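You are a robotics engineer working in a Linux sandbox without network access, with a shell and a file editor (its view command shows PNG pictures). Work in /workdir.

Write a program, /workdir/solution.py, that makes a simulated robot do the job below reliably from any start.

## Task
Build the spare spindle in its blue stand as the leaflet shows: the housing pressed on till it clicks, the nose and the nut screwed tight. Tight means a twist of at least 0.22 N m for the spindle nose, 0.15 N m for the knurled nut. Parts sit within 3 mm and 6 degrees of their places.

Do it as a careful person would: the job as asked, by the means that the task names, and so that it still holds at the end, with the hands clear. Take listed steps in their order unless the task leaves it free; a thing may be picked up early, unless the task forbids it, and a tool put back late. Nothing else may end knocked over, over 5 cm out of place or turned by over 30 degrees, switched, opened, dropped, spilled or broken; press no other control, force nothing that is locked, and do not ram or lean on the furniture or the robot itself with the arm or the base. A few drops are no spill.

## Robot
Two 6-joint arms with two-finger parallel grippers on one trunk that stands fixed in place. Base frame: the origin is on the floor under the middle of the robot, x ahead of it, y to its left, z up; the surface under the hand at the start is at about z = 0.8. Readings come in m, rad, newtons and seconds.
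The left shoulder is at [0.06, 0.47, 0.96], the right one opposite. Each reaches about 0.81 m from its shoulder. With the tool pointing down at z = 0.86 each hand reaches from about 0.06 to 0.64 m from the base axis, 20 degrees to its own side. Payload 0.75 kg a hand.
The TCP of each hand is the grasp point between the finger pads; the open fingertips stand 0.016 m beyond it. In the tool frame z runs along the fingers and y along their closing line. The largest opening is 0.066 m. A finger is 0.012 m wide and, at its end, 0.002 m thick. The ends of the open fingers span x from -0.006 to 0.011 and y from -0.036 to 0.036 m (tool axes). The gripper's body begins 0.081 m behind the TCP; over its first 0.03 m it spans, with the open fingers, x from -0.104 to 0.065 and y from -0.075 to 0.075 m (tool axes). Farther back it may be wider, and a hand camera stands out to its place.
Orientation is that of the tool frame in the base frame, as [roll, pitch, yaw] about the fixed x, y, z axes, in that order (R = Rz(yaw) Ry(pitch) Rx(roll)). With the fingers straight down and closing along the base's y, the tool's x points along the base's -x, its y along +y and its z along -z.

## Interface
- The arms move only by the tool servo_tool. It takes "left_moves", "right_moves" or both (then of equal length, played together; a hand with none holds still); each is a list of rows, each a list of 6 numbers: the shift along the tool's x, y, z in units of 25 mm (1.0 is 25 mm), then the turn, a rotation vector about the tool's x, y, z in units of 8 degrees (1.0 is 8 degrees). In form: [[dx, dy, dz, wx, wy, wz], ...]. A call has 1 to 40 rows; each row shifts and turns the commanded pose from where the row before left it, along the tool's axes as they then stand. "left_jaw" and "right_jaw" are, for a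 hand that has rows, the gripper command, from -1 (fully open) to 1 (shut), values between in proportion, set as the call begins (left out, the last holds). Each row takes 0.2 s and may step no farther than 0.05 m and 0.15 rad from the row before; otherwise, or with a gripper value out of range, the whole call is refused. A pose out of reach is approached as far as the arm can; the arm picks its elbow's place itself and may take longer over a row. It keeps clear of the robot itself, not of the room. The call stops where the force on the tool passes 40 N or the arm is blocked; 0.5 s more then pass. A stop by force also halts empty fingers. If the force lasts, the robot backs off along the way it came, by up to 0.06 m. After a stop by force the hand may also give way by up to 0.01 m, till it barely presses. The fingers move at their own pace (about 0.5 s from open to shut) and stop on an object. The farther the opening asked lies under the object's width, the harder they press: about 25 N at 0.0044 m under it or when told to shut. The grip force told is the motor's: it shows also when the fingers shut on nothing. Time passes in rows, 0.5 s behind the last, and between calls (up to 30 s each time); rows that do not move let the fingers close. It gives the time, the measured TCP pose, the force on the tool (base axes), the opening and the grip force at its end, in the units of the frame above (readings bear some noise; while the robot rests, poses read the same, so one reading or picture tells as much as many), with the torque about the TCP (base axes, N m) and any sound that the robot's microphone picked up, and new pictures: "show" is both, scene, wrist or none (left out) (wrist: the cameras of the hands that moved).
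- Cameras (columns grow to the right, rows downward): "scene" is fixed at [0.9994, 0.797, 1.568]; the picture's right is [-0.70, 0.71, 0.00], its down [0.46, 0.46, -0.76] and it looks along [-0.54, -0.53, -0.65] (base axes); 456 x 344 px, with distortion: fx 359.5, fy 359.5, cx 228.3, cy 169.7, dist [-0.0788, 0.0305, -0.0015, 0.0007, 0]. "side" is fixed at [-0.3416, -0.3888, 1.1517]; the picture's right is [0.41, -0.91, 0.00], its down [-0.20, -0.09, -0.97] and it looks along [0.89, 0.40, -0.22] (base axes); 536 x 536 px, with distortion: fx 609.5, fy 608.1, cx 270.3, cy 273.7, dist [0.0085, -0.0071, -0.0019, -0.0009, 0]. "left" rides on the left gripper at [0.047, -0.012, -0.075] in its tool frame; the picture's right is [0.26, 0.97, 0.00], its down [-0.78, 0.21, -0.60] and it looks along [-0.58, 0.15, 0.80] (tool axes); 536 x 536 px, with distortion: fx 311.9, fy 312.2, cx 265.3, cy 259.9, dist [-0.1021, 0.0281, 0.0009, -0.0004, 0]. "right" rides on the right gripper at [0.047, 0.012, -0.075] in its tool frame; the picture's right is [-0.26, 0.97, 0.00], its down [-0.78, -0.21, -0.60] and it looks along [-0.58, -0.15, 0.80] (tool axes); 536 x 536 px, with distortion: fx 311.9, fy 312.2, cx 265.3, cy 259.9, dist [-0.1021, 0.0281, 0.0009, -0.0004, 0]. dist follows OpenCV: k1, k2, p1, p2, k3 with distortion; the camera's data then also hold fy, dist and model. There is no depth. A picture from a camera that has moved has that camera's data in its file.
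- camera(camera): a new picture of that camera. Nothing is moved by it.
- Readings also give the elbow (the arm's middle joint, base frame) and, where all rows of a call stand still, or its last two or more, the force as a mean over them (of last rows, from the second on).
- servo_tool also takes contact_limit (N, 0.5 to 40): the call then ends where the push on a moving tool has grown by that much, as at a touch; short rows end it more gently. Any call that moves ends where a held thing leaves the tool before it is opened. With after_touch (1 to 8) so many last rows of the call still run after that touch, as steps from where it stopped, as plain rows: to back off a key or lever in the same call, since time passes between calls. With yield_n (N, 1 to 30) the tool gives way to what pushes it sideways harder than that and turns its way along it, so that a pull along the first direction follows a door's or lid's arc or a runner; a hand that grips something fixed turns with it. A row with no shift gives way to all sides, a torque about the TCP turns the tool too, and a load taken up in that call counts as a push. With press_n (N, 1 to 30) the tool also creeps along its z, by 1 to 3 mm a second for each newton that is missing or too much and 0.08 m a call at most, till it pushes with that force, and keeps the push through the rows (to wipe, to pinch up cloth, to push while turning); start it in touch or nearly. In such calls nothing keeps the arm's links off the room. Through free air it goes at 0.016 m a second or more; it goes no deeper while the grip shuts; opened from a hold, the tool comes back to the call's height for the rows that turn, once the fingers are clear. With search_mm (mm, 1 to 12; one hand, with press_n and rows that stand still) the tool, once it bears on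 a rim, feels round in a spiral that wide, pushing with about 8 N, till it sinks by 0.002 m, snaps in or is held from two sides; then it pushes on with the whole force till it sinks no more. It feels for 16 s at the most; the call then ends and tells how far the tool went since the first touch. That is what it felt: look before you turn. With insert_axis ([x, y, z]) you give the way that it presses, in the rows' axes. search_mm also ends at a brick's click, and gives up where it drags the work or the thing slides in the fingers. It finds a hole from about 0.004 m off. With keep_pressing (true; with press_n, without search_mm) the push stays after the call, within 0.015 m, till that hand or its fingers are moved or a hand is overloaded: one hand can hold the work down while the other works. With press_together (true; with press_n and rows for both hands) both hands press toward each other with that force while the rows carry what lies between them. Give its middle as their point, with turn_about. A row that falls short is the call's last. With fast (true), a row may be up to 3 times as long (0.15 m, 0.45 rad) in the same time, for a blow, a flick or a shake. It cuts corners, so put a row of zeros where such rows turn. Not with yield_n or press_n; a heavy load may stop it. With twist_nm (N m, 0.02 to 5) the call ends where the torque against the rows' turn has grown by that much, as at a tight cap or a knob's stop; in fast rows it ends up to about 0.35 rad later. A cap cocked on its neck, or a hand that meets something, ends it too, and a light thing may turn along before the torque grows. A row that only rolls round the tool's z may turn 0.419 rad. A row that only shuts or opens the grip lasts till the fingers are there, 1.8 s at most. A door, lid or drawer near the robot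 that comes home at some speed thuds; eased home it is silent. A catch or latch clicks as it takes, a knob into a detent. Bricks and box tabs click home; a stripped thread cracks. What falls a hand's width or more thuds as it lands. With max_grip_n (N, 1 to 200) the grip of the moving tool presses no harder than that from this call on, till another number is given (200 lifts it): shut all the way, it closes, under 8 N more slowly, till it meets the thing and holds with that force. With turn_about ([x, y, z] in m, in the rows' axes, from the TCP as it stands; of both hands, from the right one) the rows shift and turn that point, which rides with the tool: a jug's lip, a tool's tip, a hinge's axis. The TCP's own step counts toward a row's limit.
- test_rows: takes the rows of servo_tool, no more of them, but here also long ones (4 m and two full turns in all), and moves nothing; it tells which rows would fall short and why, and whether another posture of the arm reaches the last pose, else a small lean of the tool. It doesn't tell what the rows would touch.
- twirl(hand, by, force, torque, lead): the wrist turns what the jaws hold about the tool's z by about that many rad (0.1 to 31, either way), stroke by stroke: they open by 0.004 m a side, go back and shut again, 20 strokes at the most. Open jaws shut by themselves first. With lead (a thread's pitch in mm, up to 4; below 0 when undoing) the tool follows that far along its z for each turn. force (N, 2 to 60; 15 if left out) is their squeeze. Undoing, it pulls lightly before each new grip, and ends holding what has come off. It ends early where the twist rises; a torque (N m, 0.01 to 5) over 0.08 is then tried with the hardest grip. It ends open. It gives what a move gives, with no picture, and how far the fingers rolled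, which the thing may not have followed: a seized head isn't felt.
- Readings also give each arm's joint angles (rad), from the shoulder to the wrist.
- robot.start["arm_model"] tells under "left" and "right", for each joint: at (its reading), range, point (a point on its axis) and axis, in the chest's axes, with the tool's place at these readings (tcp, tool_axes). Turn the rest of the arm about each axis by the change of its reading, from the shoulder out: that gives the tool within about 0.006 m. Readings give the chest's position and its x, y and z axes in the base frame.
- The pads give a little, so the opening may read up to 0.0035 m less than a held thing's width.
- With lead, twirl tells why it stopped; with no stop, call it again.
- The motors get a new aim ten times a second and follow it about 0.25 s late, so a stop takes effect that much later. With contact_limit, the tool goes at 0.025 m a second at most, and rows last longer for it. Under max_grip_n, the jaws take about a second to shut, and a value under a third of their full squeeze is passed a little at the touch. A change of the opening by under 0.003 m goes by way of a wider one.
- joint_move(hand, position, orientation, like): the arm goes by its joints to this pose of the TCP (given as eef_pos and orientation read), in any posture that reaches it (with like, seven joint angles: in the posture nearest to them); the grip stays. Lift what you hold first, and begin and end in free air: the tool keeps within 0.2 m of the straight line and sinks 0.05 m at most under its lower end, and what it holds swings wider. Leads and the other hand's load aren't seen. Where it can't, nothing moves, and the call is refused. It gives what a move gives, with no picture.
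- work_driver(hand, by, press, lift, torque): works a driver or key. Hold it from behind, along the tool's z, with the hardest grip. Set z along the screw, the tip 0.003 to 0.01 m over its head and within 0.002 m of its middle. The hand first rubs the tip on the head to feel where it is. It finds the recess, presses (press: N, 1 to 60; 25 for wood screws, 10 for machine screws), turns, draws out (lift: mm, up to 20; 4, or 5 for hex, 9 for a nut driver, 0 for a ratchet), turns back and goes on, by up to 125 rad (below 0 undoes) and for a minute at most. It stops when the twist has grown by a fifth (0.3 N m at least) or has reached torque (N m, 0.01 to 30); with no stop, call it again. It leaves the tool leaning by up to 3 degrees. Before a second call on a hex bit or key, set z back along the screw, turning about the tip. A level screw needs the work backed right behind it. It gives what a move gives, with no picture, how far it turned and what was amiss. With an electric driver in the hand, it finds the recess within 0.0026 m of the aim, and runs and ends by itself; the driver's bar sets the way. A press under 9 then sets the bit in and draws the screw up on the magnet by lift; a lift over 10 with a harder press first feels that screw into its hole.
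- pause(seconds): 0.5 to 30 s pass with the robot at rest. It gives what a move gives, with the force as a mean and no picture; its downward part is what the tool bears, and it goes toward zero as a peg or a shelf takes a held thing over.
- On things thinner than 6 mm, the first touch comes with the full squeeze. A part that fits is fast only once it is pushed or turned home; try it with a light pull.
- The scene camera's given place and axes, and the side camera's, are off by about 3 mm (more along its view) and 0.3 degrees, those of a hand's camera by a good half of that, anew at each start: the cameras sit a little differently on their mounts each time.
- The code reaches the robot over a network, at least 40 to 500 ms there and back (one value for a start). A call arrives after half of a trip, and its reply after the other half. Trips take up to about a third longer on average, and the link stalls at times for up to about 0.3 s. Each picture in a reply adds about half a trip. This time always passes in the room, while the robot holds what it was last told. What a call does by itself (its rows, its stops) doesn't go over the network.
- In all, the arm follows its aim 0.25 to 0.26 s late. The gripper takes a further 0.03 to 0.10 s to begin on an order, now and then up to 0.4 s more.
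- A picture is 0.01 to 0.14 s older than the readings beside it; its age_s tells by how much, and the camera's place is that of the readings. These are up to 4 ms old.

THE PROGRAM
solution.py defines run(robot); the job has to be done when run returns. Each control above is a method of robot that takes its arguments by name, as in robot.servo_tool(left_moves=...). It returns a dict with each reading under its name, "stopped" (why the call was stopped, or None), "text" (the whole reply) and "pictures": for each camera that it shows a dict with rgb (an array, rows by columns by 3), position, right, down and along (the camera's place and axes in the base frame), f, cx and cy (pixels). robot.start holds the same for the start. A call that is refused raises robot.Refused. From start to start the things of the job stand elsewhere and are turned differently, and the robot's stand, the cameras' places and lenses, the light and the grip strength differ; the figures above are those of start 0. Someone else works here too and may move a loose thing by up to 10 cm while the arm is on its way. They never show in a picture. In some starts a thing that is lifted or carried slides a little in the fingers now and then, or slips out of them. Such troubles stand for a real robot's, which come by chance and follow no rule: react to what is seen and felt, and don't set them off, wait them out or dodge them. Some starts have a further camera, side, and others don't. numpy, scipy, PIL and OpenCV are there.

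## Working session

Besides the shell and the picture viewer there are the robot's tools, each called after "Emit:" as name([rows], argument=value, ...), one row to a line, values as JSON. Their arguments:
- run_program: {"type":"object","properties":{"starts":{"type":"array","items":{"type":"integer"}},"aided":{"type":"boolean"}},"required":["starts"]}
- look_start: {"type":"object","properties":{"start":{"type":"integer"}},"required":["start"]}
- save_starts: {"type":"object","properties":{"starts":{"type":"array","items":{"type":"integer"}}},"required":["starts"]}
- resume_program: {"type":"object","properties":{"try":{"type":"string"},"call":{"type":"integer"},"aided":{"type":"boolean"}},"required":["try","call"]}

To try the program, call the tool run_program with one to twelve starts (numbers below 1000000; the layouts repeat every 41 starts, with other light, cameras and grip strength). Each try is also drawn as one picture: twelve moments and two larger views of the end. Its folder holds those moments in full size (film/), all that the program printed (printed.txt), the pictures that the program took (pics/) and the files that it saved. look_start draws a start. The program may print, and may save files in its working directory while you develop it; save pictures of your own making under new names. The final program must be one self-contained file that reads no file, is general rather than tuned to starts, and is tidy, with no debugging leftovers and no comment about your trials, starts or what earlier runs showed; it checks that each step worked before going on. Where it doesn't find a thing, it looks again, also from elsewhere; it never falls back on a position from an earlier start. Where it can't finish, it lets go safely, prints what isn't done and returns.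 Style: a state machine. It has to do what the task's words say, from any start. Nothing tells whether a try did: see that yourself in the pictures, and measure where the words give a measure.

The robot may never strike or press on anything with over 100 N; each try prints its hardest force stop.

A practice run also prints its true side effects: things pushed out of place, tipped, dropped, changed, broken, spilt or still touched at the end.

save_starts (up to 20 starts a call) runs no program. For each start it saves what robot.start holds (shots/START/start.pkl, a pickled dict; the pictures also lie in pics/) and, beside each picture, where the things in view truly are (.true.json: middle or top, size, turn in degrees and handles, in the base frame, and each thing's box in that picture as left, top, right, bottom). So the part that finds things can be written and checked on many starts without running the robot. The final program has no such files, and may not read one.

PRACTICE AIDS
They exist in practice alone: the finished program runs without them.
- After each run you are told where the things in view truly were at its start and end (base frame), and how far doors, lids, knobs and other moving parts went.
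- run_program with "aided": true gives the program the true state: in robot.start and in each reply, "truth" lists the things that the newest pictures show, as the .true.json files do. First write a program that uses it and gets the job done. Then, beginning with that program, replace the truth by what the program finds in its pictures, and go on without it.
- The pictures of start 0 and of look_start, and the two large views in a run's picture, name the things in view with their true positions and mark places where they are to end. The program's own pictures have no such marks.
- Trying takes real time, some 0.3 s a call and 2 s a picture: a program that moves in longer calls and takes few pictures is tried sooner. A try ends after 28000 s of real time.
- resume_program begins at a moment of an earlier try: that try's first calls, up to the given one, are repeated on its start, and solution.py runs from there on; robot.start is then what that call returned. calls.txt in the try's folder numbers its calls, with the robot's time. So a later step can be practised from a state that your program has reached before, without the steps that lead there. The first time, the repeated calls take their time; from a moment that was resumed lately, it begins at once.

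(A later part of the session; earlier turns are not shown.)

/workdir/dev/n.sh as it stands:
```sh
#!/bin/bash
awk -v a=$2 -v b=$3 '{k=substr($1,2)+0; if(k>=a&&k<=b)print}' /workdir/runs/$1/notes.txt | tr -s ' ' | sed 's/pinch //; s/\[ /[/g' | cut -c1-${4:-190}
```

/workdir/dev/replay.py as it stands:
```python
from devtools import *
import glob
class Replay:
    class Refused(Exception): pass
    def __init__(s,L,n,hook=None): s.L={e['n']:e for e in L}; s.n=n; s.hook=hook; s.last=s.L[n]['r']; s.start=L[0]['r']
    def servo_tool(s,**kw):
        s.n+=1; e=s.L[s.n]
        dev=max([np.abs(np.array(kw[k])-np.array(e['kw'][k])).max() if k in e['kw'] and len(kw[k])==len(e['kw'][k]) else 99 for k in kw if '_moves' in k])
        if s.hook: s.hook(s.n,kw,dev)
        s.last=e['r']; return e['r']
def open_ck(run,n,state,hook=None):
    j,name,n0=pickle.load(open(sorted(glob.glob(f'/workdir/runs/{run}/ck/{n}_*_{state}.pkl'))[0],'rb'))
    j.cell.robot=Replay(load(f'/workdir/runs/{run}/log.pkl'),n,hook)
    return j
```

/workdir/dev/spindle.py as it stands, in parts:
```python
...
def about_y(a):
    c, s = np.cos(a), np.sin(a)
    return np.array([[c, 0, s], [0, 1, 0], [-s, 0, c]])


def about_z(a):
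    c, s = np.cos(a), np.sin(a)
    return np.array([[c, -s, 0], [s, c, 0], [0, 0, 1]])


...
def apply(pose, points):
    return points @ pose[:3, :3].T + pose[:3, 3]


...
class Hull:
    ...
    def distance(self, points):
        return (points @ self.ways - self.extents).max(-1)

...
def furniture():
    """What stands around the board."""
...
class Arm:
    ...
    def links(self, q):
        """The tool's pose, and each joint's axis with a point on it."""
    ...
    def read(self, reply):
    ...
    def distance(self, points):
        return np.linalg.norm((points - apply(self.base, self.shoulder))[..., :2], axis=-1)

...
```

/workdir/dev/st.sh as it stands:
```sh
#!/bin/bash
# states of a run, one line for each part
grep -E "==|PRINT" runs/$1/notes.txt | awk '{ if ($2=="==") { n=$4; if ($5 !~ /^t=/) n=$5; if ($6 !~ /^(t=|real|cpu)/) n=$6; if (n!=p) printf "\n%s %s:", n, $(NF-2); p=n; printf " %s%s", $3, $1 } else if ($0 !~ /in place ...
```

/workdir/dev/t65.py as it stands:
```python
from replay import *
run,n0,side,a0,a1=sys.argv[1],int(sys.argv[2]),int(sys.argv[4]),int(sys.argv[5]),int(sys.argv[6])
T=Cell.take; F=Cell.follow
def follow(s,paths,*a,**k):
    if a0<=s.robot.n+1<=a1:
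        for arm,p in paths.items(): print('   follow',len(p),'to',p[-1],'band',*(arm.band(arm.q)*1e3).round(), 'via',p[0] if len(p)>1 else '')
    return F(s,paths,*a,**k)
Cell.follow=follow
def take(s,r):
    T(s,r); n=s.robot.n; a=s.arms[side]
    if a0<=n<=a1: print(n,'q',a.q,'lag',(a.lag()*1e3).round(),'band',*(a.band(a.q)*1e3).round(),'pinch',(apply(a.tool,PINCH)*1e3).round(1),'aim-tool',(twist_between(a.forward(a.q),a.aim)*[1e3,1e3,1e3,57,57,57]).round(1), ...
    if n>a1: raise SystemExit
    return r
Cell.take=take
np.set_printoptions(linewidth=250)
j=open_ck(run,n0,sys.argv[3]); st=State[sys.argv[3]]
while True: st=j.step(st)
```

Emit:
run_program(starts=[126,147,174,144])

```text
start 126: the program ran to its end; ended at 1827 s after 814 calls; force stops 0; side effects: none; picture: runs/051_start126/film.png
truly, at the start (base frame, m): rear cover middle [0.431, 0.057, 0.823], turned 17.0 degrees; small bearing middle [0.396, -0.098, 0.806], turned -24.0 degrees; rotor middle [0.625, 0.265, 0.89], turned -90.0 degrees; cooling fan middle [0.463, 0.189, 0.815], turned -93.0 degrees; large bearing middle [0.398, 0.128, 0.806], turned 169.0 degrees; dust ring middle [0.476, -0.187, 0.814], turned 135.0 degrees; brass collet middle [0.45, -0.084, 0.819], turned -160.0 degrees; long trimming burr middle [0.635, -0.18, 0.835], turned -90.0 degrees; motor housing middle [0.43, 0.296, 0.847], turned -85.0 degrees; spindle nose middle [0.564, -0.085, 0.828], turned -70.0 degrees; knurled nut middle [0.524, -0.267, 0.811], turned 142.0 degrees; spindle build stand middle [0.545, 0.04, 0.826], turned -90.0 degrees; spindle kit board middle [0.55, 0.04, 0.82], turned -90.0 degrees; spindle leaflet middle [0.542, 0.566, 0.933], turned -96.0 degrees
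truly, at the end (base frame, m): rear cover middle [0.545, 0.041, 0.848], turned 11.0 degrees; small bearing middle [0.545, 0.041, 0.861], turned 144.0 degrees; rotor middle [0.545, 0.041, 0.917], turned 85.0 degrees; cooling fan middle [0.545, 0.041, 0.932], turned 35.0 degrees; large bearing middle [0.545, 0.041, 0.943], turned -144.0 degrees; dust ring middle [0.545, 0.041, 0.96], turned -127.0 degrees; brass collet middle [0.545, 0.041, 0.994], turned 96.0 degrees; long trimming burr middle [0.545, 0.041, 1.01], turned -133.0 degrees; motor housing middle [0.545, 0.041, 0.892], turned 133.0 degrees; spindle nose middle [0.545, 0.041, 0.937], turned -82.0 degrees; knurled nut middle [0.545, 0.041, 0.995], turned 65.0 degrees
truly, parts that move: toggle clamp lever turns from 0 (shut) to 62 (open) degrees: -0 at the start, -0 to -0 on the way, -0 at the end; toggle clamp arm turns from -1 (shut) to 100 (open) degrees: 0 at the start, 0 to 0 on the way, 0 at the end
ALIGN: the small bearing slipped out of the right hand
The spindle nose took a twist of 0.29 N m
The knurled nut took a twist of 0.19 N m
left: 0 sim 1827 real 2696 calls 814

start 147: the program ran to its end; ended at 1519 s after 686 calls; force stops 0; side effects: none; picture: runs/051_start147/film.png
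truly, at the start (base frame, m): rear cover middle [0.372, 0.145, 0.823], turned -35.0 degrees; small bearing middle [0.364, 0.24, 0.813], turned -79.0 degrees; rotor middle [0.575, 0.265, 0.89], turned -90.0 degrees; cooling fan middle [0.536, 0.156, 0.815], turned -16.0 degrees; large bearing middle [0.514, -0.134, 0.816], turned 39.0 degrees; dust ring middle [0.354, -0.132, 0.804], turned 146.0 degrees; brass collet middle [0.42, -0.246, 0.809], turned -29.0 degrees; long trimming burr middle [0.585, -0.18, 0.835], turned -90.0 degrees; motor housing middle [0.39, 0.057, 0.847], turned -179.0 degrees; spindle nose middle [0.524, -0.264, 0.823], turned 106.0 degrees; knurled nut middle [0.523, -0.083, 0.821], turned -102.0 degrees; spindle build stand middle [0.495, 0.04, 0.826], turned -90.0 degrees; spindle kit board middle [0.5, 0.04, 0.82], turned -90.0 degrees; toggle clamp lever middle [0.729, -0.047, 0.917], turned to -0.0 degrees (shut 0.0, open 62.0)
truly, at the end (base frame, m): rear cover middle [0.495, 0.04, 0.848], turned -17.0 degrees; small bearing middle [0.495, 0.04, 0.861], turned 52.0 degrees; rotor middle [0.495, 0.04, 0.917], turned -6.0 degrees; cooling fan middle [0.495, 0.04, 0.932], turned 110.0 degrees; large bearing middle [0.495, 0.04, 0.943], turned 24.0 degrees; dust ring middle [0.495, 0.04, 0.96], turned -163.0 degrees; brass collet middle [0.495, 0.04, 0.994], turned -106.0 degrees; long trimming burr middle [0.495, 0.04, 1.01], turned 122.0 degrees; motor housing middle [0.495, 0.04, 0.892], turned -118.0 degrees; spindle nose middle [0.495, 0.04, 0.937], turned -155.0 degrees; knurled nut middle [0.495, 0.04, 0.995], turned -31.0 degrees
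truly, parts that move: toggle clamp lever turns from 0 (shut) to 62 (open) degrees: -0 at the start, -0 to -0 on the way, -0 at the end; toggle clamp arm turns from -1 (shut) to 100 (open) degrees: 0 at the start, 0 to 0 on the way, 0 at the end
The spindle nose took a twist of 0.29 N m
The knurled nut took a twist of 0.19 N m
left: 0 sim 1518 real 2236 calls 686

start 174: the program ran to its end; ended at 1975 s after 727 calls; force stops 0; side effects: none; picture: runs/051_start174/film.png
truly, at the start (base frame, m): rear cover middle [0.286, 0.184, 0.823], turned 167.0 degrees; small bearing middle [0.323, -0.098, 0.816], turned 61.0 degrees; rotor middle [0.475, 0.215, 0.89], turned -90.0 degrees; cooling fan middle [0.292, 0.28, 0.812], turned -78.0 degrees; large bearing middle [0.392, -0.176, 0.816], turned -75.0 degrees; dust ring middle [0.288, -0.245, 0.814], turned -23.0 degrees; brass collet middle [0.314, -0.353, 0.806], turned -19.0 degrees; long trimming burr middle [0.485, -0.23, 0.835], turned -90.0 degrees; motor housing middle [0.397, 0.151, 0.847], turned 101.0 degrees; spindle nose middle [0.403, -0.317, 0.823], turned 141.0 degrees; knurled nut middle [0.28, -0.05, 0.821], turned 30.0 degrees; spindle build stand middle [0.395, -0.01, 0.826], turned -90.0 degrees; spindle kit board middle [0.4, -0.01, 0.82], turned -90.0 degrees; toggle clamp lever middle [0.629, -0.097, 0.917], turned to -0.0 degrees (shut 0.0, open 62.0)
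truly, at the end (base frame, m): rear cover middle [0.396, -0.01, 0.848], turned 158.0 degrees; small bearing middle [0.396, -0.01, 0.861], turned 53.0 degrees; rotor middle [0.396, -0.01, 0.917], turned 133.0 degrees; cooling fan middle [0.396, -0.01, 0.932], turned 105.0 degrees; large bearing middle [0.396, -0.01, 0.943], turned -88.0 degrees; dust ring middle [0.396, -0.01, 0.96], turned 73.0 degrees; brass collet middle [0.396, -0.01, 0.994], turned -145.0 degrees; long trimming burr middle [0.396, -0.01, 1.01], turned -101.0 degrees; motor housing middle [0.396, -0.01, 0.892], turned 46.0 degrees; spindle nose middle [0.396, -0.01, 0.937], turned -89.0 degrees; knurled nut middle [0.396, -0.01, 0.995], turned -46.0 degrees; spindle leaflet middle [0.406, 0.532, 0.933], turned -91.0 degrees; spindle build stand middle [0.395, -0.01, 0.826], turned -90.0 degrees
truly, parts that move: toggle clamp lever turns from 0 (shut) to 62 (open) degrees: -0 at the start, -0 to -0 on the way, -0 at the end; toggle clamp arm turns from -1 (shut) to 100 (open) degrees: 0 at the start, 0 to 0 on the way, 0 at the end
GRIP: the small bearing is not where it was
The spindle nose took a twist of 0.29 N m
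The knurled nut took a twist of 0.19 N m
CHECK: the right arm was stopped: stopped in row 4 (right hand): the arm was blocked (upper arm on something outside); the commanded pose is now the measured one
CHECK: the right arm was stopped: stopped in row 5 (right hand): the arm was blocked (upper arm on something outside); the commanded pose is now the measured one
CHECK: the right arm was stopped: stopped in row 16 (right hand): the arm was blocked (upper arm on something outside); the commanded pose is now the measured one
left: 0 sim 1975 real 2699 calls 727

start 144: the program ran to its end; ended at 1574 s after 676 calls; force stops 0; side effects: none; picture: runs/051_start144/film.png
truly, at the start (base frame, m): rear cover middle [0.36, 0.145, 0.82], turned -30.0 degrees; small bearing middle [0.411, -0.126, 0.816], turned -8.0 degrees; rotor middle [0.575, 0.115, 0.89], turned -90.0 degrees; cooling fan middle [0.352, -0.135, 0.81], turned 34.0 degrees; large bearing middle [0.387, -0.387, 0.816], turned -9.0 degrees; dust ring middle [0.355, -0.205, 0.804], turned -140.0 degrees; brass collet middle [0.549, -0.28, 0.819], turned -137.0 degrees; long trimming burr middle [0.585, -0.33, 0.835], turned -90.0 degrees; motor housing middle [0.532, 0.025, 0.847], turned -95.0 degrees; spindle nose middle [0.579, -0.384, 0.828], turned 56.0 degrees; knurled nut middle [0.536, -0.206, 0.821], turned -19.0 degrees; spindle build stand middle [0.495, -0.11, 0.826], turned -90.0 degrees; spindle kit board middle [0.5, -0.11, 0.82], turned -90.0 degrees; toggle clamp lever middle [0.729, -0.197, 0.917], turned to -0.0 degrees (shut 0.0, open 62.0); spindle leaflet middle [0.465, 0.445, 0.933], turned -85.0 degrees
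truly, at the end (base frame, m): rear cover middle [0.494, -0.11, 0.848], turned 6.0 degrees; small bearing middle [0.494, -0.11, 0.861], turned -23.0 degrees; rotor middle [0.494, -0.11, 0.917], turned -28.0 degrees; cooling fan middle [0.494, -0.11, 0.932], turned 49.0 degrees; large bearing middle [0.494, -0.11, 0.943], turned -69.0 degrees; dust ring middle [0.494, -0.11, 0.96], turned 87.0 degrees; brass collet middle [0.494, -0.11, 0.994], turned 9.0 degrees; long trimming burr middle [0.494, -0.11, 1.01], turned 49.0 degrees; motor housing middle [0.494, -0.11, 0.892], turned -86.0 degrees; spindle nose middle [0.494, -0.11, 0.937], turned -133.0 degrees; knurled nut middle [0.494, -0.11, 0.995], turned 99.0 degrees; spindle leaflet middle [0.465, 0.445, 0.933], turned -85.0 degrees; spindle build stand middle [0.495, -0.11, 0.826], turned -90.0 degrees
truly, parts that move: toggle clamp lever turns from 0 (shut) to 62 (open) degrees: -0 at the start, -0 to -0 on the way, -0 at the end; toggle clamp arm turns from -1 (shut) to 100 (open) degrees: 0 at the start, 0 to 0 on the way, 0 at the end
GRIP: the rear cover is not where it was
The spindle nose took a twist of 0.29 N m
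The knurled nut took a twist of 0.17 N m
left: 0 sim 1574 real 2155 calls 676
```

```bash
cd /workdir; for r in 174 126 147 144; do dev/st.sh 051_start$r; done; grep -n "blocked" runs/051_start174/notes.txt | cut -c1-100; cut -c1-330 ckpt/dry_all.txt | sed 's/np.float64//g' | tail -n +13
```

```text
cover t=0: WAKE@0 LOCATE@1 SURVEY@1 pgla@38 irc
bearing t=186: PLAN@59 GRIP@59 !! RECOVER@63 SEARCH@63 pgla@80 INSERT@90 LIFT@98 ALIGN@102 INSERT@113 LIFT@124 ALIGN@127 SET_DOWN@127 PLAN@138 INSPECT@138 pgla@154 irc
rotor t=454: pgla@186 irc
housing t=533: pgla@221 irc
fan t=631: PLAN@259 INSPECT@259 pgla@275 irc
bearing t=726: pgla@311 irc
nose t=799: PLAN@332 INSPECT@332 pgla@348 irc SCREW@372 !! CHECK@429
ring t=1060: pgla@443 irc CLICK@464 CHECK@478
collet t=1221: PLAN@482 INSPECT@482 pgla@498 irc
burr t=1317: pgla@528 irc
nut t=1389: pgla@560 irc SCREW@587 !! CHECK@668 CLICK@669 CHECK@685 !! RECOVER@687 CHECK@690 !! RECOVER@692 CHECK@695 !! RECOVER@697 CHECK@700 CLICK@705 CHECK@721
real=2693 t=1963: FINISH@725

cover t=0: WAKE@0 LOCATE@2 SURVEY@2 pgla@41 irc
bearing t=179: pgla@74 !! RECOVER@75 CHECK@78 SEARCH@82 pgla@98 SET_DOWN@98 PLAN@108 INSPECT@108 pgla@124 INSERT@134 LIFT@147 ALIGN@152 ALIGN@157 SET_DOWN@157 PLAN@168 INSPECT@168 pgla@185 irc
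rotor t=513: pgla@218 irc
housing t=590: pgla@255 irc
fan t=678: pgla@303 irc
bearing t=748: pgla@338 irc
nose t=820: pgla@374 irc SCREW@400 !! CHECK@463
ring t=1059: pgla@477 irc
collet t=1142: PLAN@500 INSPECT@500 pgla@517 irc
burr t=1219: pgla@547 irc
nut t=1293: pgla@579 SET_DOWN@579 PLAN@589 INSPECT@589 pgla@605 irc SCREW@633 !! CHECK@791 CLICK@792 CHECK@808
real=2687 t=1811: FINISH@812

cover t=0: WAKE@0 LOCATE@1 SURVEY@1 pgla@38 irc
bearing t=175: PLAN@59 INSPECT@59 pgla@76 irc
rotor t=259: pgla@109 irc
housing t=331: pgla@146 irc
fan t=415: pgla@193 irc
bearing t=479: pgla@228 irc
nose t=551: PLAN@251 INSPECT@251 pgla@268 irc SCREW@292 !! CHECK@349
ring t=789: pgla@363 SET_DOWN@363 PLAN@373 INSPECT@373 pgla@389 irc
collet t=928: PLAN@410 INSPECT@410 pgla@426 irc
burr t=1004: pgla@459 irc
nut t=1078: pgla@491 SET_DOWN@491 PLAN@501 INSPECT@501 pgla@517 irc SCREW@541 !! CHECK@682
real=2216 t=1490: FINISH@683

cover t=0: WAKE@0 LOCATE@2 SURVEY@2 PLAN@28 INSPECT@28 pgla@44 SET_DOWN@44 PLAN@54 INSPECT@54 PLAN@58 GRIP@58 !! RECOVER@62 SEARCH@62 pgla@79 irc
bearing t=283: pgla@113 irc
rotor t=343: pgla@147 irc
housing t=422: pgla@186 SET_DOWN@186 PLAN@196 INSPECT@196 pgla@212 irc
fan t=558: PLAN@246 INSPECT@246 pgla@263 irc
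bearing t=640: pgla@299 irc
nose t=709: pgla@334 INSERT@344 LIFT@359 ALIGN@366 irc SCREW@393 !! CHECK@442
ring t=992: pgla@456 irc
collet t=1069: pgla@489 irc
burr t=1126: pgla@520 irc
nut t=1191: pgla@553 irc SCREW@576 !! CHECK@651 CLICK@652 CHECK@670
real=2146 t=1560: FINISH@674
598:[687] PRINT CHECK: the right arm was stopped: stopped in row 4 (right hand): the arm was blocked
601:[692] PRINT CHECK: the right arm was stopped: stopped in row 5 (right hand): the arm was blocked
604:[697] PRINT CHECK: the right arm was stopped: stopped in row 16 (right hand): the arm was blocke
10: left 0 sim 855 grip 364 cpu 93 r17/105/90 collet:5.79,right,58,26 r24/120/100 {('GRIP', 'brass collet'): 0.4}
11: left 0 sim 808 grip 361 cpu 87 r17/165/90 r17/135/90 {('RELEASE', 'small bearing'): 0.2, ('GRIP', 'dust ring'): 0.2}
12: left 0 sim 808 grip 354 cpu 74 r17/105/90 r24/120/100 {}
13: left 0 sim 908 grip 388 cpu 103 rotor:9.11,left,58,43 <gr rotor l L1.02 q1.25> <gl rotor l L1.11 q0.91> <gr housing r L1.02 q1.35> r17/105/90 nut:5.25,right,-72,39 SD:nut1 nut:5.45,right,-72,39 r17/180/100 {('SET_DOWN', 'knurled nut'): -0.8}
14: left 0 sim 819 grip 356 cpu 72 r17/105/90 r24/120/100 {}
15: left 0 sim 864 grip 379 cpu 95 r17/105/90 nut:6.41,right,117,39 SD:nut1 nut:4.84,right,-65,39 r24/120/100 {('SET_DOWN', 'knurled nut'): -1.0}
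16: left 0 sim 821 grip 356 cpu 80 r17/105/90 r24/120/100 {}
17: left 0 sim 1026 grip 421 cpu 88 <gl rotor l L1.01 q1.06> <gl housing l L1.02 q0.97> SD:bearing1 SD:nose1 l38/90/90 r46/30/100 {('SET_DOWN', 'large bearing'): -1.1, ('SET_DOWN', 'spindle nose'): -1.6}
18: left 0 sim 892 grip 381 cpu 102 bearing:5.73,left,80,39 SD:bearing1 bearing:4.6,right,-58,39 oneeye:small bearing <gl housing l L1.02 q1.08> r17/150/90 r24/135/100 {('SET_DOWN', 'small bearing'): -1.5, ('RELEASE', 'small bearing'): -0.7}
19: left 0 sim 832 grip 352 cpu 87 r17/105/90 r24/120/100 {}
20: left 0 sim 958 grip 394 cpu 97 SD:bearing1 SD:nose1 l17/135/90 <gl burr r L0.89 q0.90> l24/120/90 {('SET_DOWN', 'large bearing'): -1.7, ('SET_DOWN', 'spindle nose'): -1.6, ('GRIP', 'dust ring'): 0.4}
21: left 0 sim 942 grip 388 cpu 94 rotor:7.85,left,58,43 <gr rotor l L1.01 q1.30> <gl rotor l L1.09 q0.98> housing:7.82,left,42,66 <gr housing l L1.05 q1.34> SD:housing1 r17/142/90 r24/135/100 {('SET_DOWN', 'motor housing'): -2.1}
22: left 0 sim 926 grip 402 cpu 111 ring:inf SD:ring1 r17/105/90 nut:5.66,right,-72,39 SD:nut1 nut:5.02,right,-65,39 r24/120/100 {('SET_DOWN', 'dust ring'): -1.1, ('RELEASE', 'small bearing'): 0.3, ('GRIP', 'cooling fan'): 0.5, ('LIFT', 'cooling fan'): -0.6, ('SET_DOWN', 'knurled nut'): -0.9}
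23: left 0 sim 834 grip 362 cpu 83 r17/165/90 r17/135/90 {('GRIP', 'dust ring'): -0.2}
24: left 0 sim 869 grip 364 cpu 115 l31/105/80 l31/90/90 {('GRIP', 'dust ring'): 0.3}
25: left 0 sim 866 grip 372 cpu 107 l31/112/90 l24/30/100 {('GRIP', 'dust ring'): -1.5}
26: left 0 sim 818 grip 356 cpu 77 r17/105/90 r24/120/100 {('GRIP', 'knurled nut'): -0.4}
27: left 0 sim 829 grip 361 cpu 79 <gl rotor l L1.02 q1.10> r17/120/90 r17/180/100 {}
28: left 0 sim 885 grip 380 cpu 78 r17/105/90 nut:6.78,right,-117,39 SD:nut1 nut:4.89,right,-65,39 r24/120/100 {('SET_DOWN', 'knurled nut'): -1.0}
29: left 0 sim 797 grip 351 cpu 64 r17/105/90 r24/120/100 {}
GRIP cooling fan left -2.1 [-98. 310.  -4.] [ 0.37  0.44 -0.82] ['step', 'grip', 'take', 'step', 'nudge'] [((-2.1), 'sphere', 1, 'furniture'), ((3.0), 'finger', 1, 'bench')]
LIFT cooling fan left -6.5 [-98. 310.  -4.] [ 0.37  0.44 -0.82] ['step', 'lift', 'rise', 'slide', 'follow'] [((-6.5), 'sphere', 1, 'furniture'), ((3.1), 'finger', 0, 'bench')]
LIFT cooling fan left -6.7 [-99. 310.   1.] [ 0.37  0.44 -0.82] ['step', 'lift', 'rise', 'slide', 'follow'] [((-6.7), 'sphere', 1, 'furniture'), ((7.3), 'finger', 0, 'bench')]
LIFT cooling fan left -7.1 [-99. 311.   5.] [ 0.37  0.44 -0.82] ['step', 'lift', 'rise', 'slide', 'follow'] [((-7.1), 'sphere', 1, 'furniture'), ((11.7), 'finger', 0, 'bench')]
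LIFT cooling fan left -6.3 [-98. 310.   5.] [ 0.37  0.44 -0.82] ['step', 'lift', 'rise', 'slide', 'follow'] [((-6.3), 'sphere', 1, 'furniture'), ((12.0), 'finger', 1, 'bench')]
LIFT cooling fan left -6.2 [-98. 310.  10.] [ 0.37  0.44 -0.82] ['step', 'lift', 'rise', 'slide', 'follow'] [((-6.2), 'sphere', 1, 'furniture'), ((14.2), 'finger', 0, 'bench')]
LIFT cooling fan left -6.2 [-98. 310.  14.] [ 0.37  0.44 -0.82] ['step', 'lift', 'rise', 'slide', 'follow'] [((-6.2), 'sphere', 1, 'furniture'), ((14.2), 'finger', 0, 'bench')]
LIFT cooling fan left -6.2 [-98. 310.  14.] [ 0.37  0.44 -0.82] ['step', 'lift', 'rise', 'slide', 'follow'] [((-6.2), 'sphere', 1, 'furniture'), ((14.2), 'finger', 0, 'bench')]
LIFT cooling fan left -6.2 [-98. 310.  19.] [ 0.37  0.44 -0.82] ['step', 'lift', 'rise', 'slide', 'follow'] [((-6.2), 'sphere', 1, 'furniture'), ((15.6), 'finger', 0, 'bench')]
LIFT cooling fan left -6.2 [-98. 310.  23.] [ 0.37  0.44 -0.82] ['step', 'lift', 'rise', 'slide', 'follow'] [((-6.2), 'sphere', 1, 'furniture'), ((20.2), 'finger', 0, 'bench')]
LIFT cooling fan left -6.2 [-98. 310.  23.] [ 0.37  0.44 -0.82] ['step', 'lift', 'rise', 'slide', 'follow'] [((-6.2), 'sphere', 1, 'furniture'), ((20.2), 'finger', 0, 'bench')]
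LIFT cooling fan left -6.2 [-98. 310.  28.] [ 0.37  0.44 -0.82] ['step', 'lift', 'rise', 'slide', 'follow'] [((-6.2), 'sphere', 1, 'furniture'), ((24.7), 'finger', 0, 'bench')]
LIFT cooling fan left -6.2 [-98. 310.  32.] [ 0.37  0.44 -0.82] ['step', 'lift', 'rise', 'slide', 'follow'] [((-6.2), 'sphere', 1, 'furniture'), ((29.3), 'finger', 0, 'bench')]
LIFT cooling fan left -6.2 [-98. 310.  32.] [ 0.37  0.44 -0.82] ['step', 'lift', 'rise', 'slide', 'follow'] [((-6.2), 'sphere', 1, 'furniture'), ((29.3), 'finger', 0, 'bench')]
LIFT cooling fan left -6.2 [-98. 310.  37.] [ 0.37  0.44 -0.82] ['step', 'lift', 'rise', 'slide', 'follow'] [((-6.2), 'sphere', 1, 'furniture'), ((33.8), 'finger', 0, 'bench')]
LIFT cooling fan left -6.2 [-98. 310.  42.] [ 0.37  0.44 -0.82] ['step', 'lift', 'rise', 'slide', 'follow'] [((-6.2), 'sphere', 1, 'furniture'), ((38.3), 'finger', 0, 'bench')]
ALIGN cooling fan left -5.9 [-98. 310.  42.] [ 0.37  0.44 -0.82] ['align', 'come_down', 'travel', 'drive', 'follow'] [((-5.9), 'sphere', 1, 'furniture'), ((38.4), 'finger', 0, 'bench')]
30: left 0 sim 815 grip 351 cpu 85 r17/105/90 r24/120/100 {('GRIP', 'cooling fan'): -2.1, ('LIFT', 'cooling fan'): -7.1, ('ALIGN', 'cooling fan'): -5.9}
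31: left 0 sim 953 grip 396 cpu 118 <gl rotor l L1.05 q0.97> housing:7.22,left,42,66 <gr housing l L1.03 q1.39> SD:housing1 <gr housing r L1.01 q1.46> r24/120/90 nut:6.12,right,-95,39 SD:nut1 nut:4.65,right,-65,39 r31/97/90 {('GRIP', 'rotor'): -0.5, ('SET_DOWN', 'motor housing'): -1.5, ('SET_DOWN', 'knurled nut'): -1.0}
32: left 0 sim 813 grip 360 cpu 82 r17/165/90 r17/135/90 {('GRIP', 'dust ring'): -0.3}
33: left 0 sim 1002 grip 411 cpu 95 SD:nose1 l17/135/90 ring:5.68,right,28,42 SD:ring1 SD:nut1 l17/75/100 {('SET_DOWN', 'spindle nose'): -0.9, ('SET_DOWN', 'dust ring'): -1.1, ('SET_DOWN', 'knurled nut'): -1.1}
34: left 0 sim 949 grip 415 cpu 115 r17/105/90 collet:8.71,right,117,26 SD:collet1 collet:7.74,right,-72,26 nut:7.38,right,132,39 SD:nut1 nut:5.1,right,-58,39 r24/120/100 {('SET_DOWN', 'brass collet'): -1.0, ('SET_DOWN', 'knurled nut'): -0.8}
35: left 0 sim 845 grip 360 cpu 73 r17/105/90 r24/120/100 {}
36: left 0 sim 800 grip 356 cpu 61 r17/105/90 r24/120/100 {}
37: left 0 sim 855 grip 367 cpu 77 l31/120/90 l31/90/90 {}
38: left 0 sim 921 grip 389 cpu 88 cover:5.81,left,20,66 SD:cover1 <gl rotor l L1.02 q1.11> <gr housing r L1.03 q1.29> r17/120/90 r17/180/100 {('SET_DOWN', 'rear cover'): -1.1}
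GRIP knurled nut right -2.6 [-147.   13.    1.] [-0.3   0.35 -0.89] ['step', 'grip', 'take', 'step', 'nudge'] [((-2.6), 'sphere', 7, 'furniture'), ((4.0), 'finger', 0, 'bench')]
39: left 0 sim 824 grip 358 cpu 85 r17/165/90 r17/135/90 {('GRIP', 'dust ring'): -0.2, ('GRIP', 'knurled nut'): -2.6}
40: left 0 sim 809 grip 349 cpu 74 r17/105/90 r24/120/100 {}
```

```bash
cd /workdir; dev/n.sh 051_start174 662 727 200; cd dev; python t65.py 051_start174 685 CHECK 1 684 700 | cut -c1-220
```

```text
[662] turn right open 23.3 [-2.7 -0.4 186. ] F [-1.5 -3.1 -1.8] 62 0.186 True 0.0141 [1.8 -2.1 163.2] False
[668] PRINT The knurled nut took a twist of 0.19 N m
[668] == CHECK knurled nut t=1732 real=2382 cpu=174
[669] #129 find_on_spindle<check [-0.3 0.7 174. ] tilt [-0.5 -0.3] nut:147/0.72 stand:68/0.66 nut:150/0.75 l:0.68,0.8mm r:0.64,0.2mm
[669] == CLICK knurled nut t=1733 real=2384 cpu=174
[676] #130 look_at_spindle<take<click [0.4 0.2 45. ] tilt [0. 0.] guide [0.4 0.2 117. ] [0. 0.] stand:269/0.31 housing:296/0.34 r:0.47,1.9mm
[678] #131 look_at_spindle<take<click [0.4 0.2 45. ] tilt [0. 0.] guide [0.4 0.2 117. ] [0. 0.] stand:268/0.28 housing:307/0.31 r:0.45,0.2mm
[679] hold right open 66.0 [-2.8 6.5 81.6] F [0.8 -0.7 -3.5]
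[680] hold right open 66.0 [-4.7 7. 80.2] F [-0.6 -0.2 1.6]
[682] hold right open 51.8 [-3.4 6.9 80.8] F [3.8 3.4 -3.6]
[685] == CHECK knurled nut t=1806 real=2468 cpu=195
[687] PRINT CHECK: the right arm was stopped: stopped in row 4 (right hand): the arm was blocked (upper arm on something outside); the commanded pose is now the measured one
[687] == RECOVER knurled nut t=1818 real=2496 cpu=201
[690] == CHECK knurled nut t=1822 real=2505 cpu=201
[692] PRINT CHECK: the right arm was stopped: stopped in row 5 (right hand): the arm was blocked (upper arm on something outside); the commanded pose is now the measured one
[692] == RECOVER knurled nut t=1831 real=2528 cpu=207
[695] == CHECK knurled nut t=1835 real=2538 cpu=208
[697] PRINT CHECK: the right arm was stopped: stopped in row 16 (right hand): the arm was blocked (upper arm on something outside); the commanded pose is now the measured one
[697] == RECOVER knurled nut t=1851 real=2584 cpu=219
[700] == CHECK knurled nut t=1856 real=2588 cpu=219
[705] #132 find_on_spindle<check [0.6 0.5 174.1] tilt [-0.7 -0.3] stand:26/0.65 nut:108/0.74 stand:67/0.73 nut:109/0.73 l:0.71,1.0mm r:0.71,0.7mm
[705] == CLICK knurled nut t=1895 real=2630 cpu=238
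[710] #133 look_at_spindle<take<click [0.4 0.2 45. ] tilt [0. 0.] guide [0.4 0.2 117. ] [0. 0.] stand:411/0.72 housing:263/0.78 l:0.71,0.8mm
[712] #134 look_at_spindle<take<click [0.4 0.2 45. ] tilt [0. 0.] guide [0.4 0.2 117. ] [0. 0.] stand:325/0.68 housing:319/0.72 l:0.72,0.4mm
[713] hold left open 65.9 [0.5 -4.2 72.7] F [-3.8 2.5 2.4]
[714] hold left open 65.9 [0. -7.4 70.6] F [-3.5 4.9 1.2]
[716] hold left open 51.4 [1.2 -7.9 71.2] F [0.1 0.1 0. ]
[717] press left open 51.4 [1.1 -7.3 69.6] F [2.8 -3.9 11.8] 3 True
[721] == CHECK knurled nut t=1945 real=2679 cpu=247
[725] #135 find_on_spindle<check [0.5 0.4 174.2] tilt [-0.7 -0.2] stand:55/0.70 nut:109/0.74 stand:56/0.74 nut:110/0.73 l:0.71,0.8mm r:0.71,0.2mm
[725] PRINT The knurled nut is in place.
[725] == FINISH t=1963 real=2693 cpu=250
   follow 1 to [-0.98  0.05  1.64  0.01  0.75 -0.01] band [-16. -56.  -3.  11. -26.  -5.] [ -8. -27.  21.  18. -21.  -0.] via 
686 q [ 0.59  0.91  1.4   1.62  1.45 -2.3 ] lag [  0. -27.  -8.  -2.   0.   0.] band [ -2. -53. -18.  -3.  -6.  -3.] [ 2. -2.  3.  3.  2.  3.] pinch [-8.7  3.3 79.2] aim-tool [ 2.6  1.9 15.9  1.  -1.7  0.1] [-0.  1.  0.]
   follow 9 to [ 0.98 -0.01  1.71 -0.07  0.74  0.08] band [ -2. -53. -18.  -3.  -6.  -3.] [ 2. -2.  3.  3.  2.  3.] via [ 0.52  0.89  1.36  1.59  1.53 -2.12]
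687 q [ 0.59  0.91  1.38  1.61  1.47 -2.23] lag [  1712.  -5674.   1623.  -5124.  -6749. -10510.] band [ -2. -53. -18.  -3.  -6.  -3.] [ 2. -3.  3.  3.  2.  3.] pinch [-8.9  3.6 86.8] aim-tool [-46.3 -57.5 175.8 -49.8  -
CHECK: the right arm was stopped: stopped in row 4 (right hand): the arm was blocked (upper arm on something outside); the commanded pose is now the measured one
688 q [ 0.59  0.91  1.38  1.62  1.47 -2.24] lag [  0. -27.  -9.  -1.  -2.   2.] band [ -2. -53. -18.  -3.  -6.  -3.] [ 2. -3.  3.  3.  2.  3.] pinch [-8.9  3.5 86.7] aim-tool [ 2.9  2.  16.3  1.  -1.7 -0. ] [2. 2. 0.] 
689 q [ 0.59  0.91  1.38  1.62  1.47 -2.24] lag [  0. -28.  -9.  -2.  -2.   3.] band [ -2. -53. -18.  -3.  -6.  -3.] [ 2. -3.  3.  3.  2.  3.] pinch [-8.9  3.5 86.6] aim-tool [ 2.9  2.  16.4  1.  -1.7 -0. ] [2. 2. 0.] 
   follow 5 to [ 0.5   0.9   1.4   1.56  1.54 -2.25] band [ -2. -53. -18.  -3.  -6.  -3.] [ 2. -3.  3.  3.  2.  3.] via [ 0.57  0.91  1.39  1.6   1.48 -2.24]
690 q [ 0.59  0.91  1.39  1.62  1.49 -2.26] lag [-91. -60.  12. -71.  55.  11.] band [ -2. -53. -18.  -3.  -6.  -3.] [ 2. -2.  3.  3.  2.  3.] pinch [-11.3   1.7  87.8] aim-tool [ 24.9 -38.2  24.1   0.3  -2.4  -0.2] [ 4.
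   follow 1 to [-0.98  0.05  1.64  0.01  0.75 -0.01] band [-13. -80. -19.   3. -21.  -4.] [ -5. -36.   6.   8. -16.   1.] via 
691 q [ 0.59  0.91  1.39  1.63  1.48 -2.26] lag [  0. -28.  -7.  -2.   5.  -1.] band [ -2. -53. -18.  -3.  -6.  -3.] [ 2. -2.  3.  3.  2.  3.] pinch [-9.8  2.3 87.1] aim-tool [ 1.4  1.3 16.7  1.2 -1.7  0.3] [ 2.  1. -0.]
   follow 9 to [ 0.98 -0.01  1.71 -0.07  0.74  0.08] band [ -2. -53. -18.  -3.  -6.  -3.] [ 2. -2.  3.  3.  2.  3.] via [ 0.54  0.9   1.35  1.66  1.61 -2.33]
692 q [ 0.59  0.91  1.37  1.65  1.53 -2.29] lag [ 1153. -2946.  2592. -1758. -4929. -4495.] band [ -2. -53. -18.  -3.  -6.  -3.] [ 2. -3.  3.  3.  2.  3.] pinch [-11.5   0.8 101.7] aim-tool [-43.8 -54.9 161.8 -53.6   2.9
CHECK: the right arm was stopped: stopped in row 5 (right hand): the arm was blocked (upper arm on something outside); the commanded pose is now the measured one
693 q [ 0.59  0.91  1.37  1.65  1.53 -2.29] lag [  0. -29.  -6.   1.  -3.  -0.] band [ -2. -53. -18.  -3.  -6.  -3.] [ 2. -3.  3.  3.  2.  3.] pinch [-11.5   0.8 101.6] aim-tool [ 2.4  1.6 16.1  1.  -1.7 -0.1] [ 5.  3. -
694 q [ 0.59  0.91  1.37  1.65  1.53 -2.29] lag [  0. -28.  -7.   0.  -2.  -0.] band [ -2. -53. -18.  -3.  -6.  -3.] [ 2. -3.  3.  3.  2.  3.] pinch [-11.4   0.8 101.6] aim-tool [ 2.3  1.6 16.1  1.1 -1.7 -0.1] [5. 2. 0.]
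   follow 5 to [ 0.5   0.91  1.38  1.59  1.6  -2.3 ] band [ -2. -53. -18.  -3.  -6.  -3.] [ 2. -3.  3.  3.  2.  3.] via [ 0.57  0.91  1.38  1.63  1.55 -2.29]
695 q [ 0.59  0.91  1.39  1.64  1.55 -2.32] lag [-91.  -7.  -6. -58.  48.  15.] band [ -2. -53. -18.  -3.  -6.  -3.] [ 2. -2.  3.  3.  2.  3.] pinch [-17.6  -3.4  98.6] aim-tool [ 27.3 -36.2   2.7  -0.5  -0.3  -0.9] [ 0.
   follow 1 to [-0.98  0.05  1.64  0.01  0.75 -0.01] band [-13. -65. -18.   7. -23.  -5.] [ -4. -26.   6.  10. -18.  -0.] via 
696 q [ 0.59  0.91  1.39  1.65  1.54 -2.31] lag [ -0. -28.  -2. -10.   8.  -4.] band [ -2. -53. -18.  -3.  -6.  -3.] [ 2. -3.  3.  3.  2.  3.] pinch [-14.1  -1.4  99.8] aim-tool [-0.8 -0.3 14.5  1.  -1.7  0.7] [-2.  0. -
   follow 7 to [ 0.98 -0.01  1.71 -0.07  0.74  0.08] band [ -2. -53. -18.  -3.  -6.  -3.] [ 2. -3.  3.  3.  2.  3.] via [ 0.56  0.9   1.26  1.81  1.78 -2.9 ]
697 q [ 0.59  0.91  1.3   1.76  1.85 -2.92] lag [10610.  -209.  2852. -1500.  3777.  7001.] band [ -2. -54. -18.  -3.  -6.  -3.] [ 2. -3.  3.  3.  2.  3.] pinch [-26.  -23.1 178.5] aim-tool [-27.5 -29.3  98.4 -69.9  44.9
CHECK: the right arm was stopped: stopped in row 16 (right hand): the arm was blocked (upper arm on something outside); the commanded pose is now the measured one
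698 q [ 0.59  0.91  1.3   1.76  1.85 -2.92] lag [ -0. -28.  -7.   1.   0.  -1.] band [ -2. -54. -18.  -3.  -6.  -3.] [ 2. -3.  3.  3.  2.  3.] pinch [-25.9 -22.7 178.2] aim-tool [ 0.2  0.  15.6  1.2 -1.7 -0.1] [-2. -2.  
699 q [ 0.59  0.91  1.3   1.76  1.85 -2.92] lag [ -0. -28.  -6.   2.   0.  -2.] band [ -2. -54. -18.  -3.  -6.  -3.] [ 2. -3.  3.  3.  2.  3.] pinch [-25.9 -22.6 178.3] aim-tool [ 0.2 -0.1 15.5  1.2 -1.7 -0.1] [-2.  0.  
   follow 5 to [ 0.5   0.96  1.25  1.72  1.91 -2.91] band [ -2. -54. -18.  -3.  -6.  -3.] [ 2. -3.  3.  3.  2.  3.] via [ 0.57  0.92  1.29  1.75  1.86 -2.92]
700 q [ 0.51  0.97  1.24  1.71  1.9  -2.91] lag [ -3. -11. -12.   4.  12.   2.] band [ -2. -55. -18.  -3.  -6.  -3.] [ 2. -3.  3.  3.  2.  3.] pinch [  1.5 -53.4 157.8] aim-tool [ 1.3 -1.7  9.3  1.1 -0.8  0.3] [-4. -2.  
```

View /workdir/runs/051_start174/film.png

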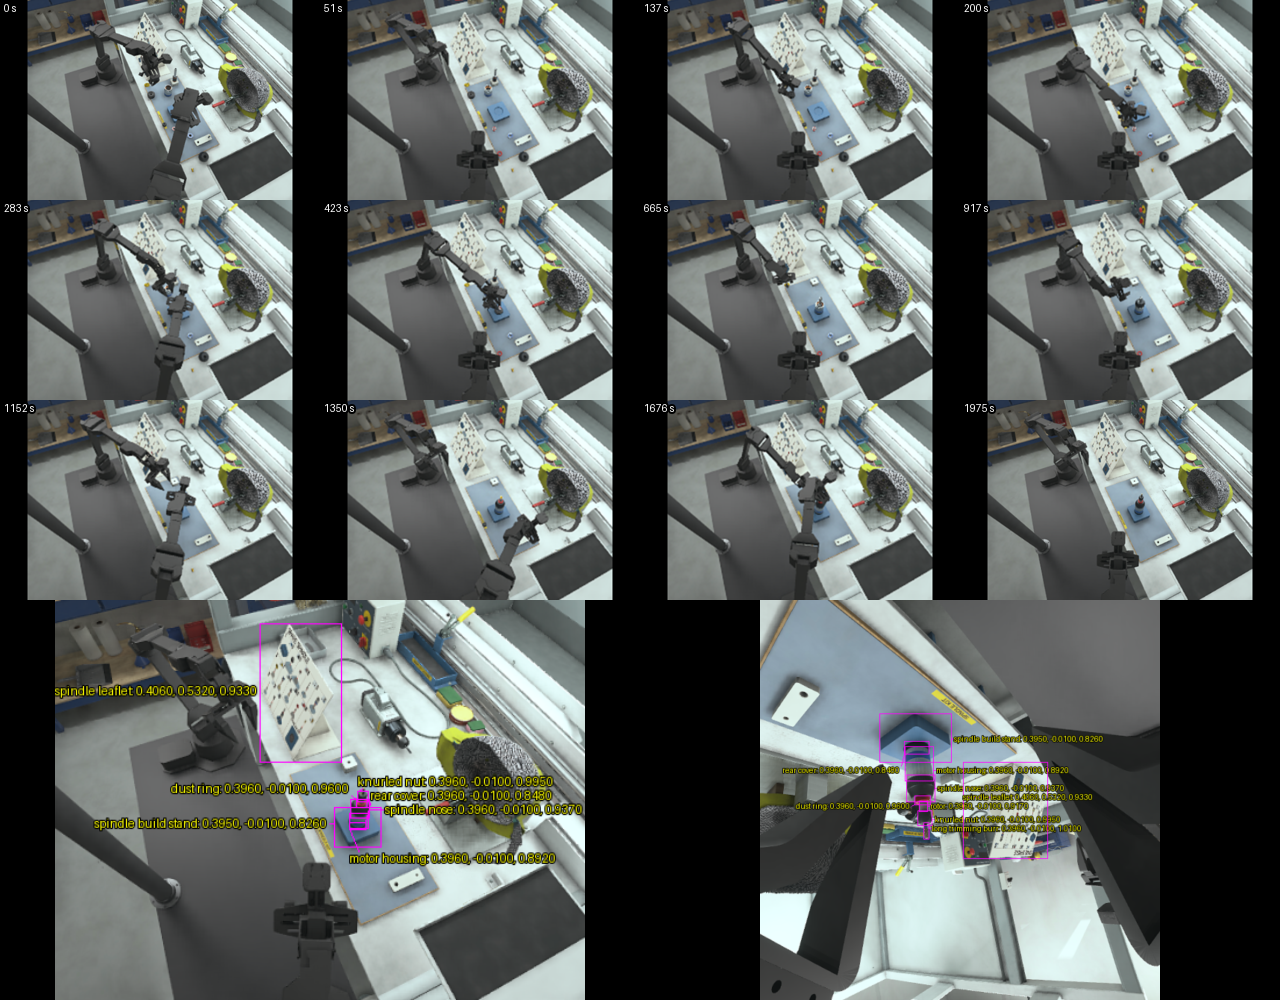

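```bash
cd /workdir/dev; grep -l "something outside" ../runs/*/notes.txt ../runs/*/printed.txt | head; cat > t72.py <<'E'
from replay import *
j=open_ck('051_start174',690,'CHECK'); c=j.cell; a=c.arms[1]
L=c.robot.L
def pts(a,q):
    q=q+a.errors[:6]; w=about_z(q[0]); corner=a.shoulder+0.3*(w@about_y(q[1]))[:,2]
    return apply(a.base,np.array([a.shoulder+(corner-a.shoulder)*t for t in(.4,.6,.8,1)]+[a.links(q)[2][2]])+a.errors[9:12])
print(a.errors[:6]/DEG,a.errors[9:12]*1e3)
for n in range(670,702):
    a.read(L[n]['r']); P=pts(a,a.q)
    print(n,a.q.round(3)[:3],(P[3]*1e3).round(),(P[4]*1e3).round(),[(h.distance(P)*1e3).round() for h in (c.furniture[0],c.furniture[2])],a.force.round(),(L[n]['r']['stopped'] or '')[30:70])
E
python t72.py; ls ../runs/051_start174/ ../runs/051_start174/film | head -40
```

```text
../runs/051_start174/notes.txt
../runs/051_start174/printed.txt
[-0.54 -0.2   0.13  1.95  0.71 -1.18] [ 7.54 -1.94 -1.35]
670 [ 1.11 -0.8   2.24] [-429. -654.  358.] [-410. -617.  401.] [array([251., 270., 290., 314., 290.]), array([196., 215., 235., 254., 235.])] [1. 1. 3.] 
671 [ 1.11 -0.8   2.25] [-430. -655.  357.] [-411. -618.  400.] [array([251., 271., 290., 314., 291.]), array([196., 216., 235., 255., 236.])] [2. 1. 1.] 
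672 [ 1.11 -0.8   2.25] [-430. -655.  357.] [-411. -618.  400.] [array([251., 271., 290., 314., 291.]), array([196., 216., 235., 255., 236.])] [2. 1. 0.] 
673 [0.76 0.55 1.32] [-218. -356.  405.] [-181. -321.  374.] [array([167., 144., 121.,  98.,  74.]), array([129., 128., 127., 134., 169.])] [-4. -3. -0.] 
674 [0.56 0.92 1.4 ] [-129. -338.  331.] [ -98. -319.  283.] [array([131.,  90.,  50.,  27.,  62.]), array([109., 103., 127., 152., 171.])] [ 9.  4. -3.] 
675 [0.56 0.92 1.4 ] [-129. -338.  331.] [ -98. -319.  283.] [array([131.,  90.,  50.,  27.,  62.]), array([109., 103., 128., 152., 171.])] [11.  5. -4.] 
676 [0.56 0.92 1.4 ] [-129. -338.  331.] [ -98. -319.  283.] [array([131.,  91.,  50.,  27.,  62.]), array([109., 103., 128., 152., 171.])] [11.  5. -2.] 
677 [0.57 0.92 1.41] [-132. -335.  332.] [-101. -316.  285.] [array([132.,  92.,  52.,  30.,  63.]), array([110., 104., 129., 155., 174.])] [ 5.  1. -4.] 
678 [0.58 0.91 1.41] [-132. -335.  333.] [-101. -315.  285.] [array([132.,  92.,  52.,  30.,  63.]), array([111., 104., 130., 155., 175.])] [ 4.  2. -5.] 
679 [0.59 0.91 1.37] [-135. -333.  334.] [-104. -313.  287.] [array([134.,  94.,  55.,  33.,  64.]), array([112., 106., 131., 157., 177.])] [ 1. -1. -4.] 
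680 [0.59 0.91 1.39] [-135. -332.  334.] [-104. -312.  287.] [array([134.,  94.,  55.,  34.,  65.]), array([112., 106., 132., 158., 178.])] [-1. -0.  2.] 
681 [0.59 0.91 1.39] [-136. -333.  334.] [-104. -312.  287.] [array([134.,  94.,  55.,  34.,  64.]), array([112., 106., 132., 157., 178.])] [ 3.  3. -3.] 
682 [0.59 0.91 1.39] [-136. -333.  334.] [-104. -312.  287.] [array([134.,  94.,  55.,  34.,  64.]), array([112., 106., 132., 157., 178.])] [ 4.  3. -4.] 
683 [0.59 0.91 1.39] [-136. -333.  334.] [-104. -312.  287.] [array([134.,  94.,  55.,  34.,  64.]), array([112., 106., 132., 157., 178.])] [ 4.  2. -4.] 
684 [0.59 0.91 1.39] [-136. -333.  335.] [-105. -312.  288.] [array([134.,  94.,  55.,  34.,  64.]), array([112., 106., 131., 157., 178.])] [-0.  1. -1.] 
685 [0.59 0.91 1.4 ] [-135. -333.  334.] [-104. -312.  287.] [array([134.,  94.,  55.,  34.,  64.]), array([112., 106., 131., 157., 178.])] [ 3.  3. -3.]  the arm was blocked (upper arm on somet
686 [0.59 0.91 1.4 ] [-135. -333.  334.] [-104. -313.  287.] [array([134.,  94.,  55.,  34.,  64.]), array([112., 105., 131., 157., 177.])] [-0.  1.  0.] 
687 [0.59 0.91 1.38] [-135. -333.  334.] [-104. -313.  287.] [array([134.,  94.,  55.,  33.,  64.]), array([112., 106., 131., 157., 177.])] [ 4.  1. -1.]  the arm was blocked (upper arm on somet
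688 [0.59 0.91 1.38] [-135. -333.  334.] [-104. -313.  287.] [array([134.,  94.,  55.,  33.,  64.]), array([112., 105., 131., 157., 177.])] [2. 2. 0.] 
689 [0.59 0.91 1.38] [-135. -333.  334.] [-104. -313.  287.] [array([134.,  94.,  55.,  33.,  64.]), array([112., 106., 131., 157., 177.])] [2. 2. 0.] 
690 [0.59 0.91 1.39] [-135. -333.  334.] [-104. -313.  287.] [array([134.,  94.,  55.,  33.,  64.]), array([112., 105., 131., 157., 177.])] [ 4.  5. -1.]  the arm was blocked (upper arm on somet
691 [0.59 0.91 1.39] [-135. -333.  334.] [-104. -313.  287.] [array([133.,  94.,  55.,  33.,  64.]), array([112., 105., 131., 157., 177.])] [ 2.  1. -0.] 
692 [0.59 0.91 1.37] [-135. -333.  334.] [-104. -313.  287.] [array([133.,  94.,  54.,  33.,  64.]), array([112., 105., 131., 157., 177.])] [3. 2. 0.]  the arm was blocked (upper arm on somet
693 [0.59 0.91 1.37] [-135. -333.  334.] [-104. -313.  287.] [array([133.,  94.,  54.,  33.,  64.]), array([112., 105., 131., 157., 177.])] [ 5.  3. -0.] 
694 [0.59 0.91 1.37] [-135. -333.  334.] [-104. -313.  287.] [array([133.,  94.,  54.,  33.,  64.]), array([112., 105., 131., 157., 177.])] [5. 2. 0.] 
695 [0.58 0.91 1.39] [-134. -333.  334.] [-103. -313.  286.] [array([133.,  94.,  54.,  33.,  64.]), array([112., 105., 131., 157., 177.])] [ 0.  2. -1.]  the arm was blocked (upper arm on somet
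696 [0.58 0.91 1.39] [-134. -333.  333.] [-103. -313.  286.] [array([133.,  94.,  54.,  33.,  64.]), array([112., 105., 131., 157., 177.])] [-2.  0. -0.] 
697 [0.58 0.91 1.3 ] [-134. -333.  334.] [-103. -313.  287.] [array([133.,  94.,  54.,  33.,  64.]), array([112., 105., 131., 157., 177.])] [-1. -1. -0.] : the arm was blocked (upper arm on some
698 [0.58 0.91 1.3 ] [-135. -333.  334.] [-103. -313.  287.] [array([133.,  94.,  54.,  33.,  64.]), array([112., 105., 131., 157., 177.])] [-2. -2.  1.] 
699 [0.59 0.91 1.3 ] [-135. -333.  334.] [-103. -313.  287.] [array([133.,  94.,  54.,  33.,  64.]), array([112., 105., 131., 157., 177.])] [-2.  0.  0.] 
700 [0.51 0.97 1.24] [-115. -344.  319.] [ -85. -328.  270.] [array([126.,  82.,  44.,  21.,  67.]), array([103.,  99., 122., 146., 162.])] [-4. -2.  1.] 
701 [0.51 0.97 1.24] [-115. -344.  319.] [ -85. -328.  269.] [array([126.,  82.,  44.,  21.,  67.]), array([103.,  99., 122., 146., 162.])] [-5. -3.  2.] 
../runs/051_start174/:
calls.txt
ck
film
film.png
fits.pkl
log.pkl
my
notes.txt
pics
printed.txt
solution.py

../runs/051_start174/film:
00_0s.png
01_51s.png
02_137s.png
03_200s.png
04_283s.png
05_423s.png
06_665s.png
07_917s.png
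08_1152s.png
09_1350s.png
10_1676s.png
11_1975s.png
```

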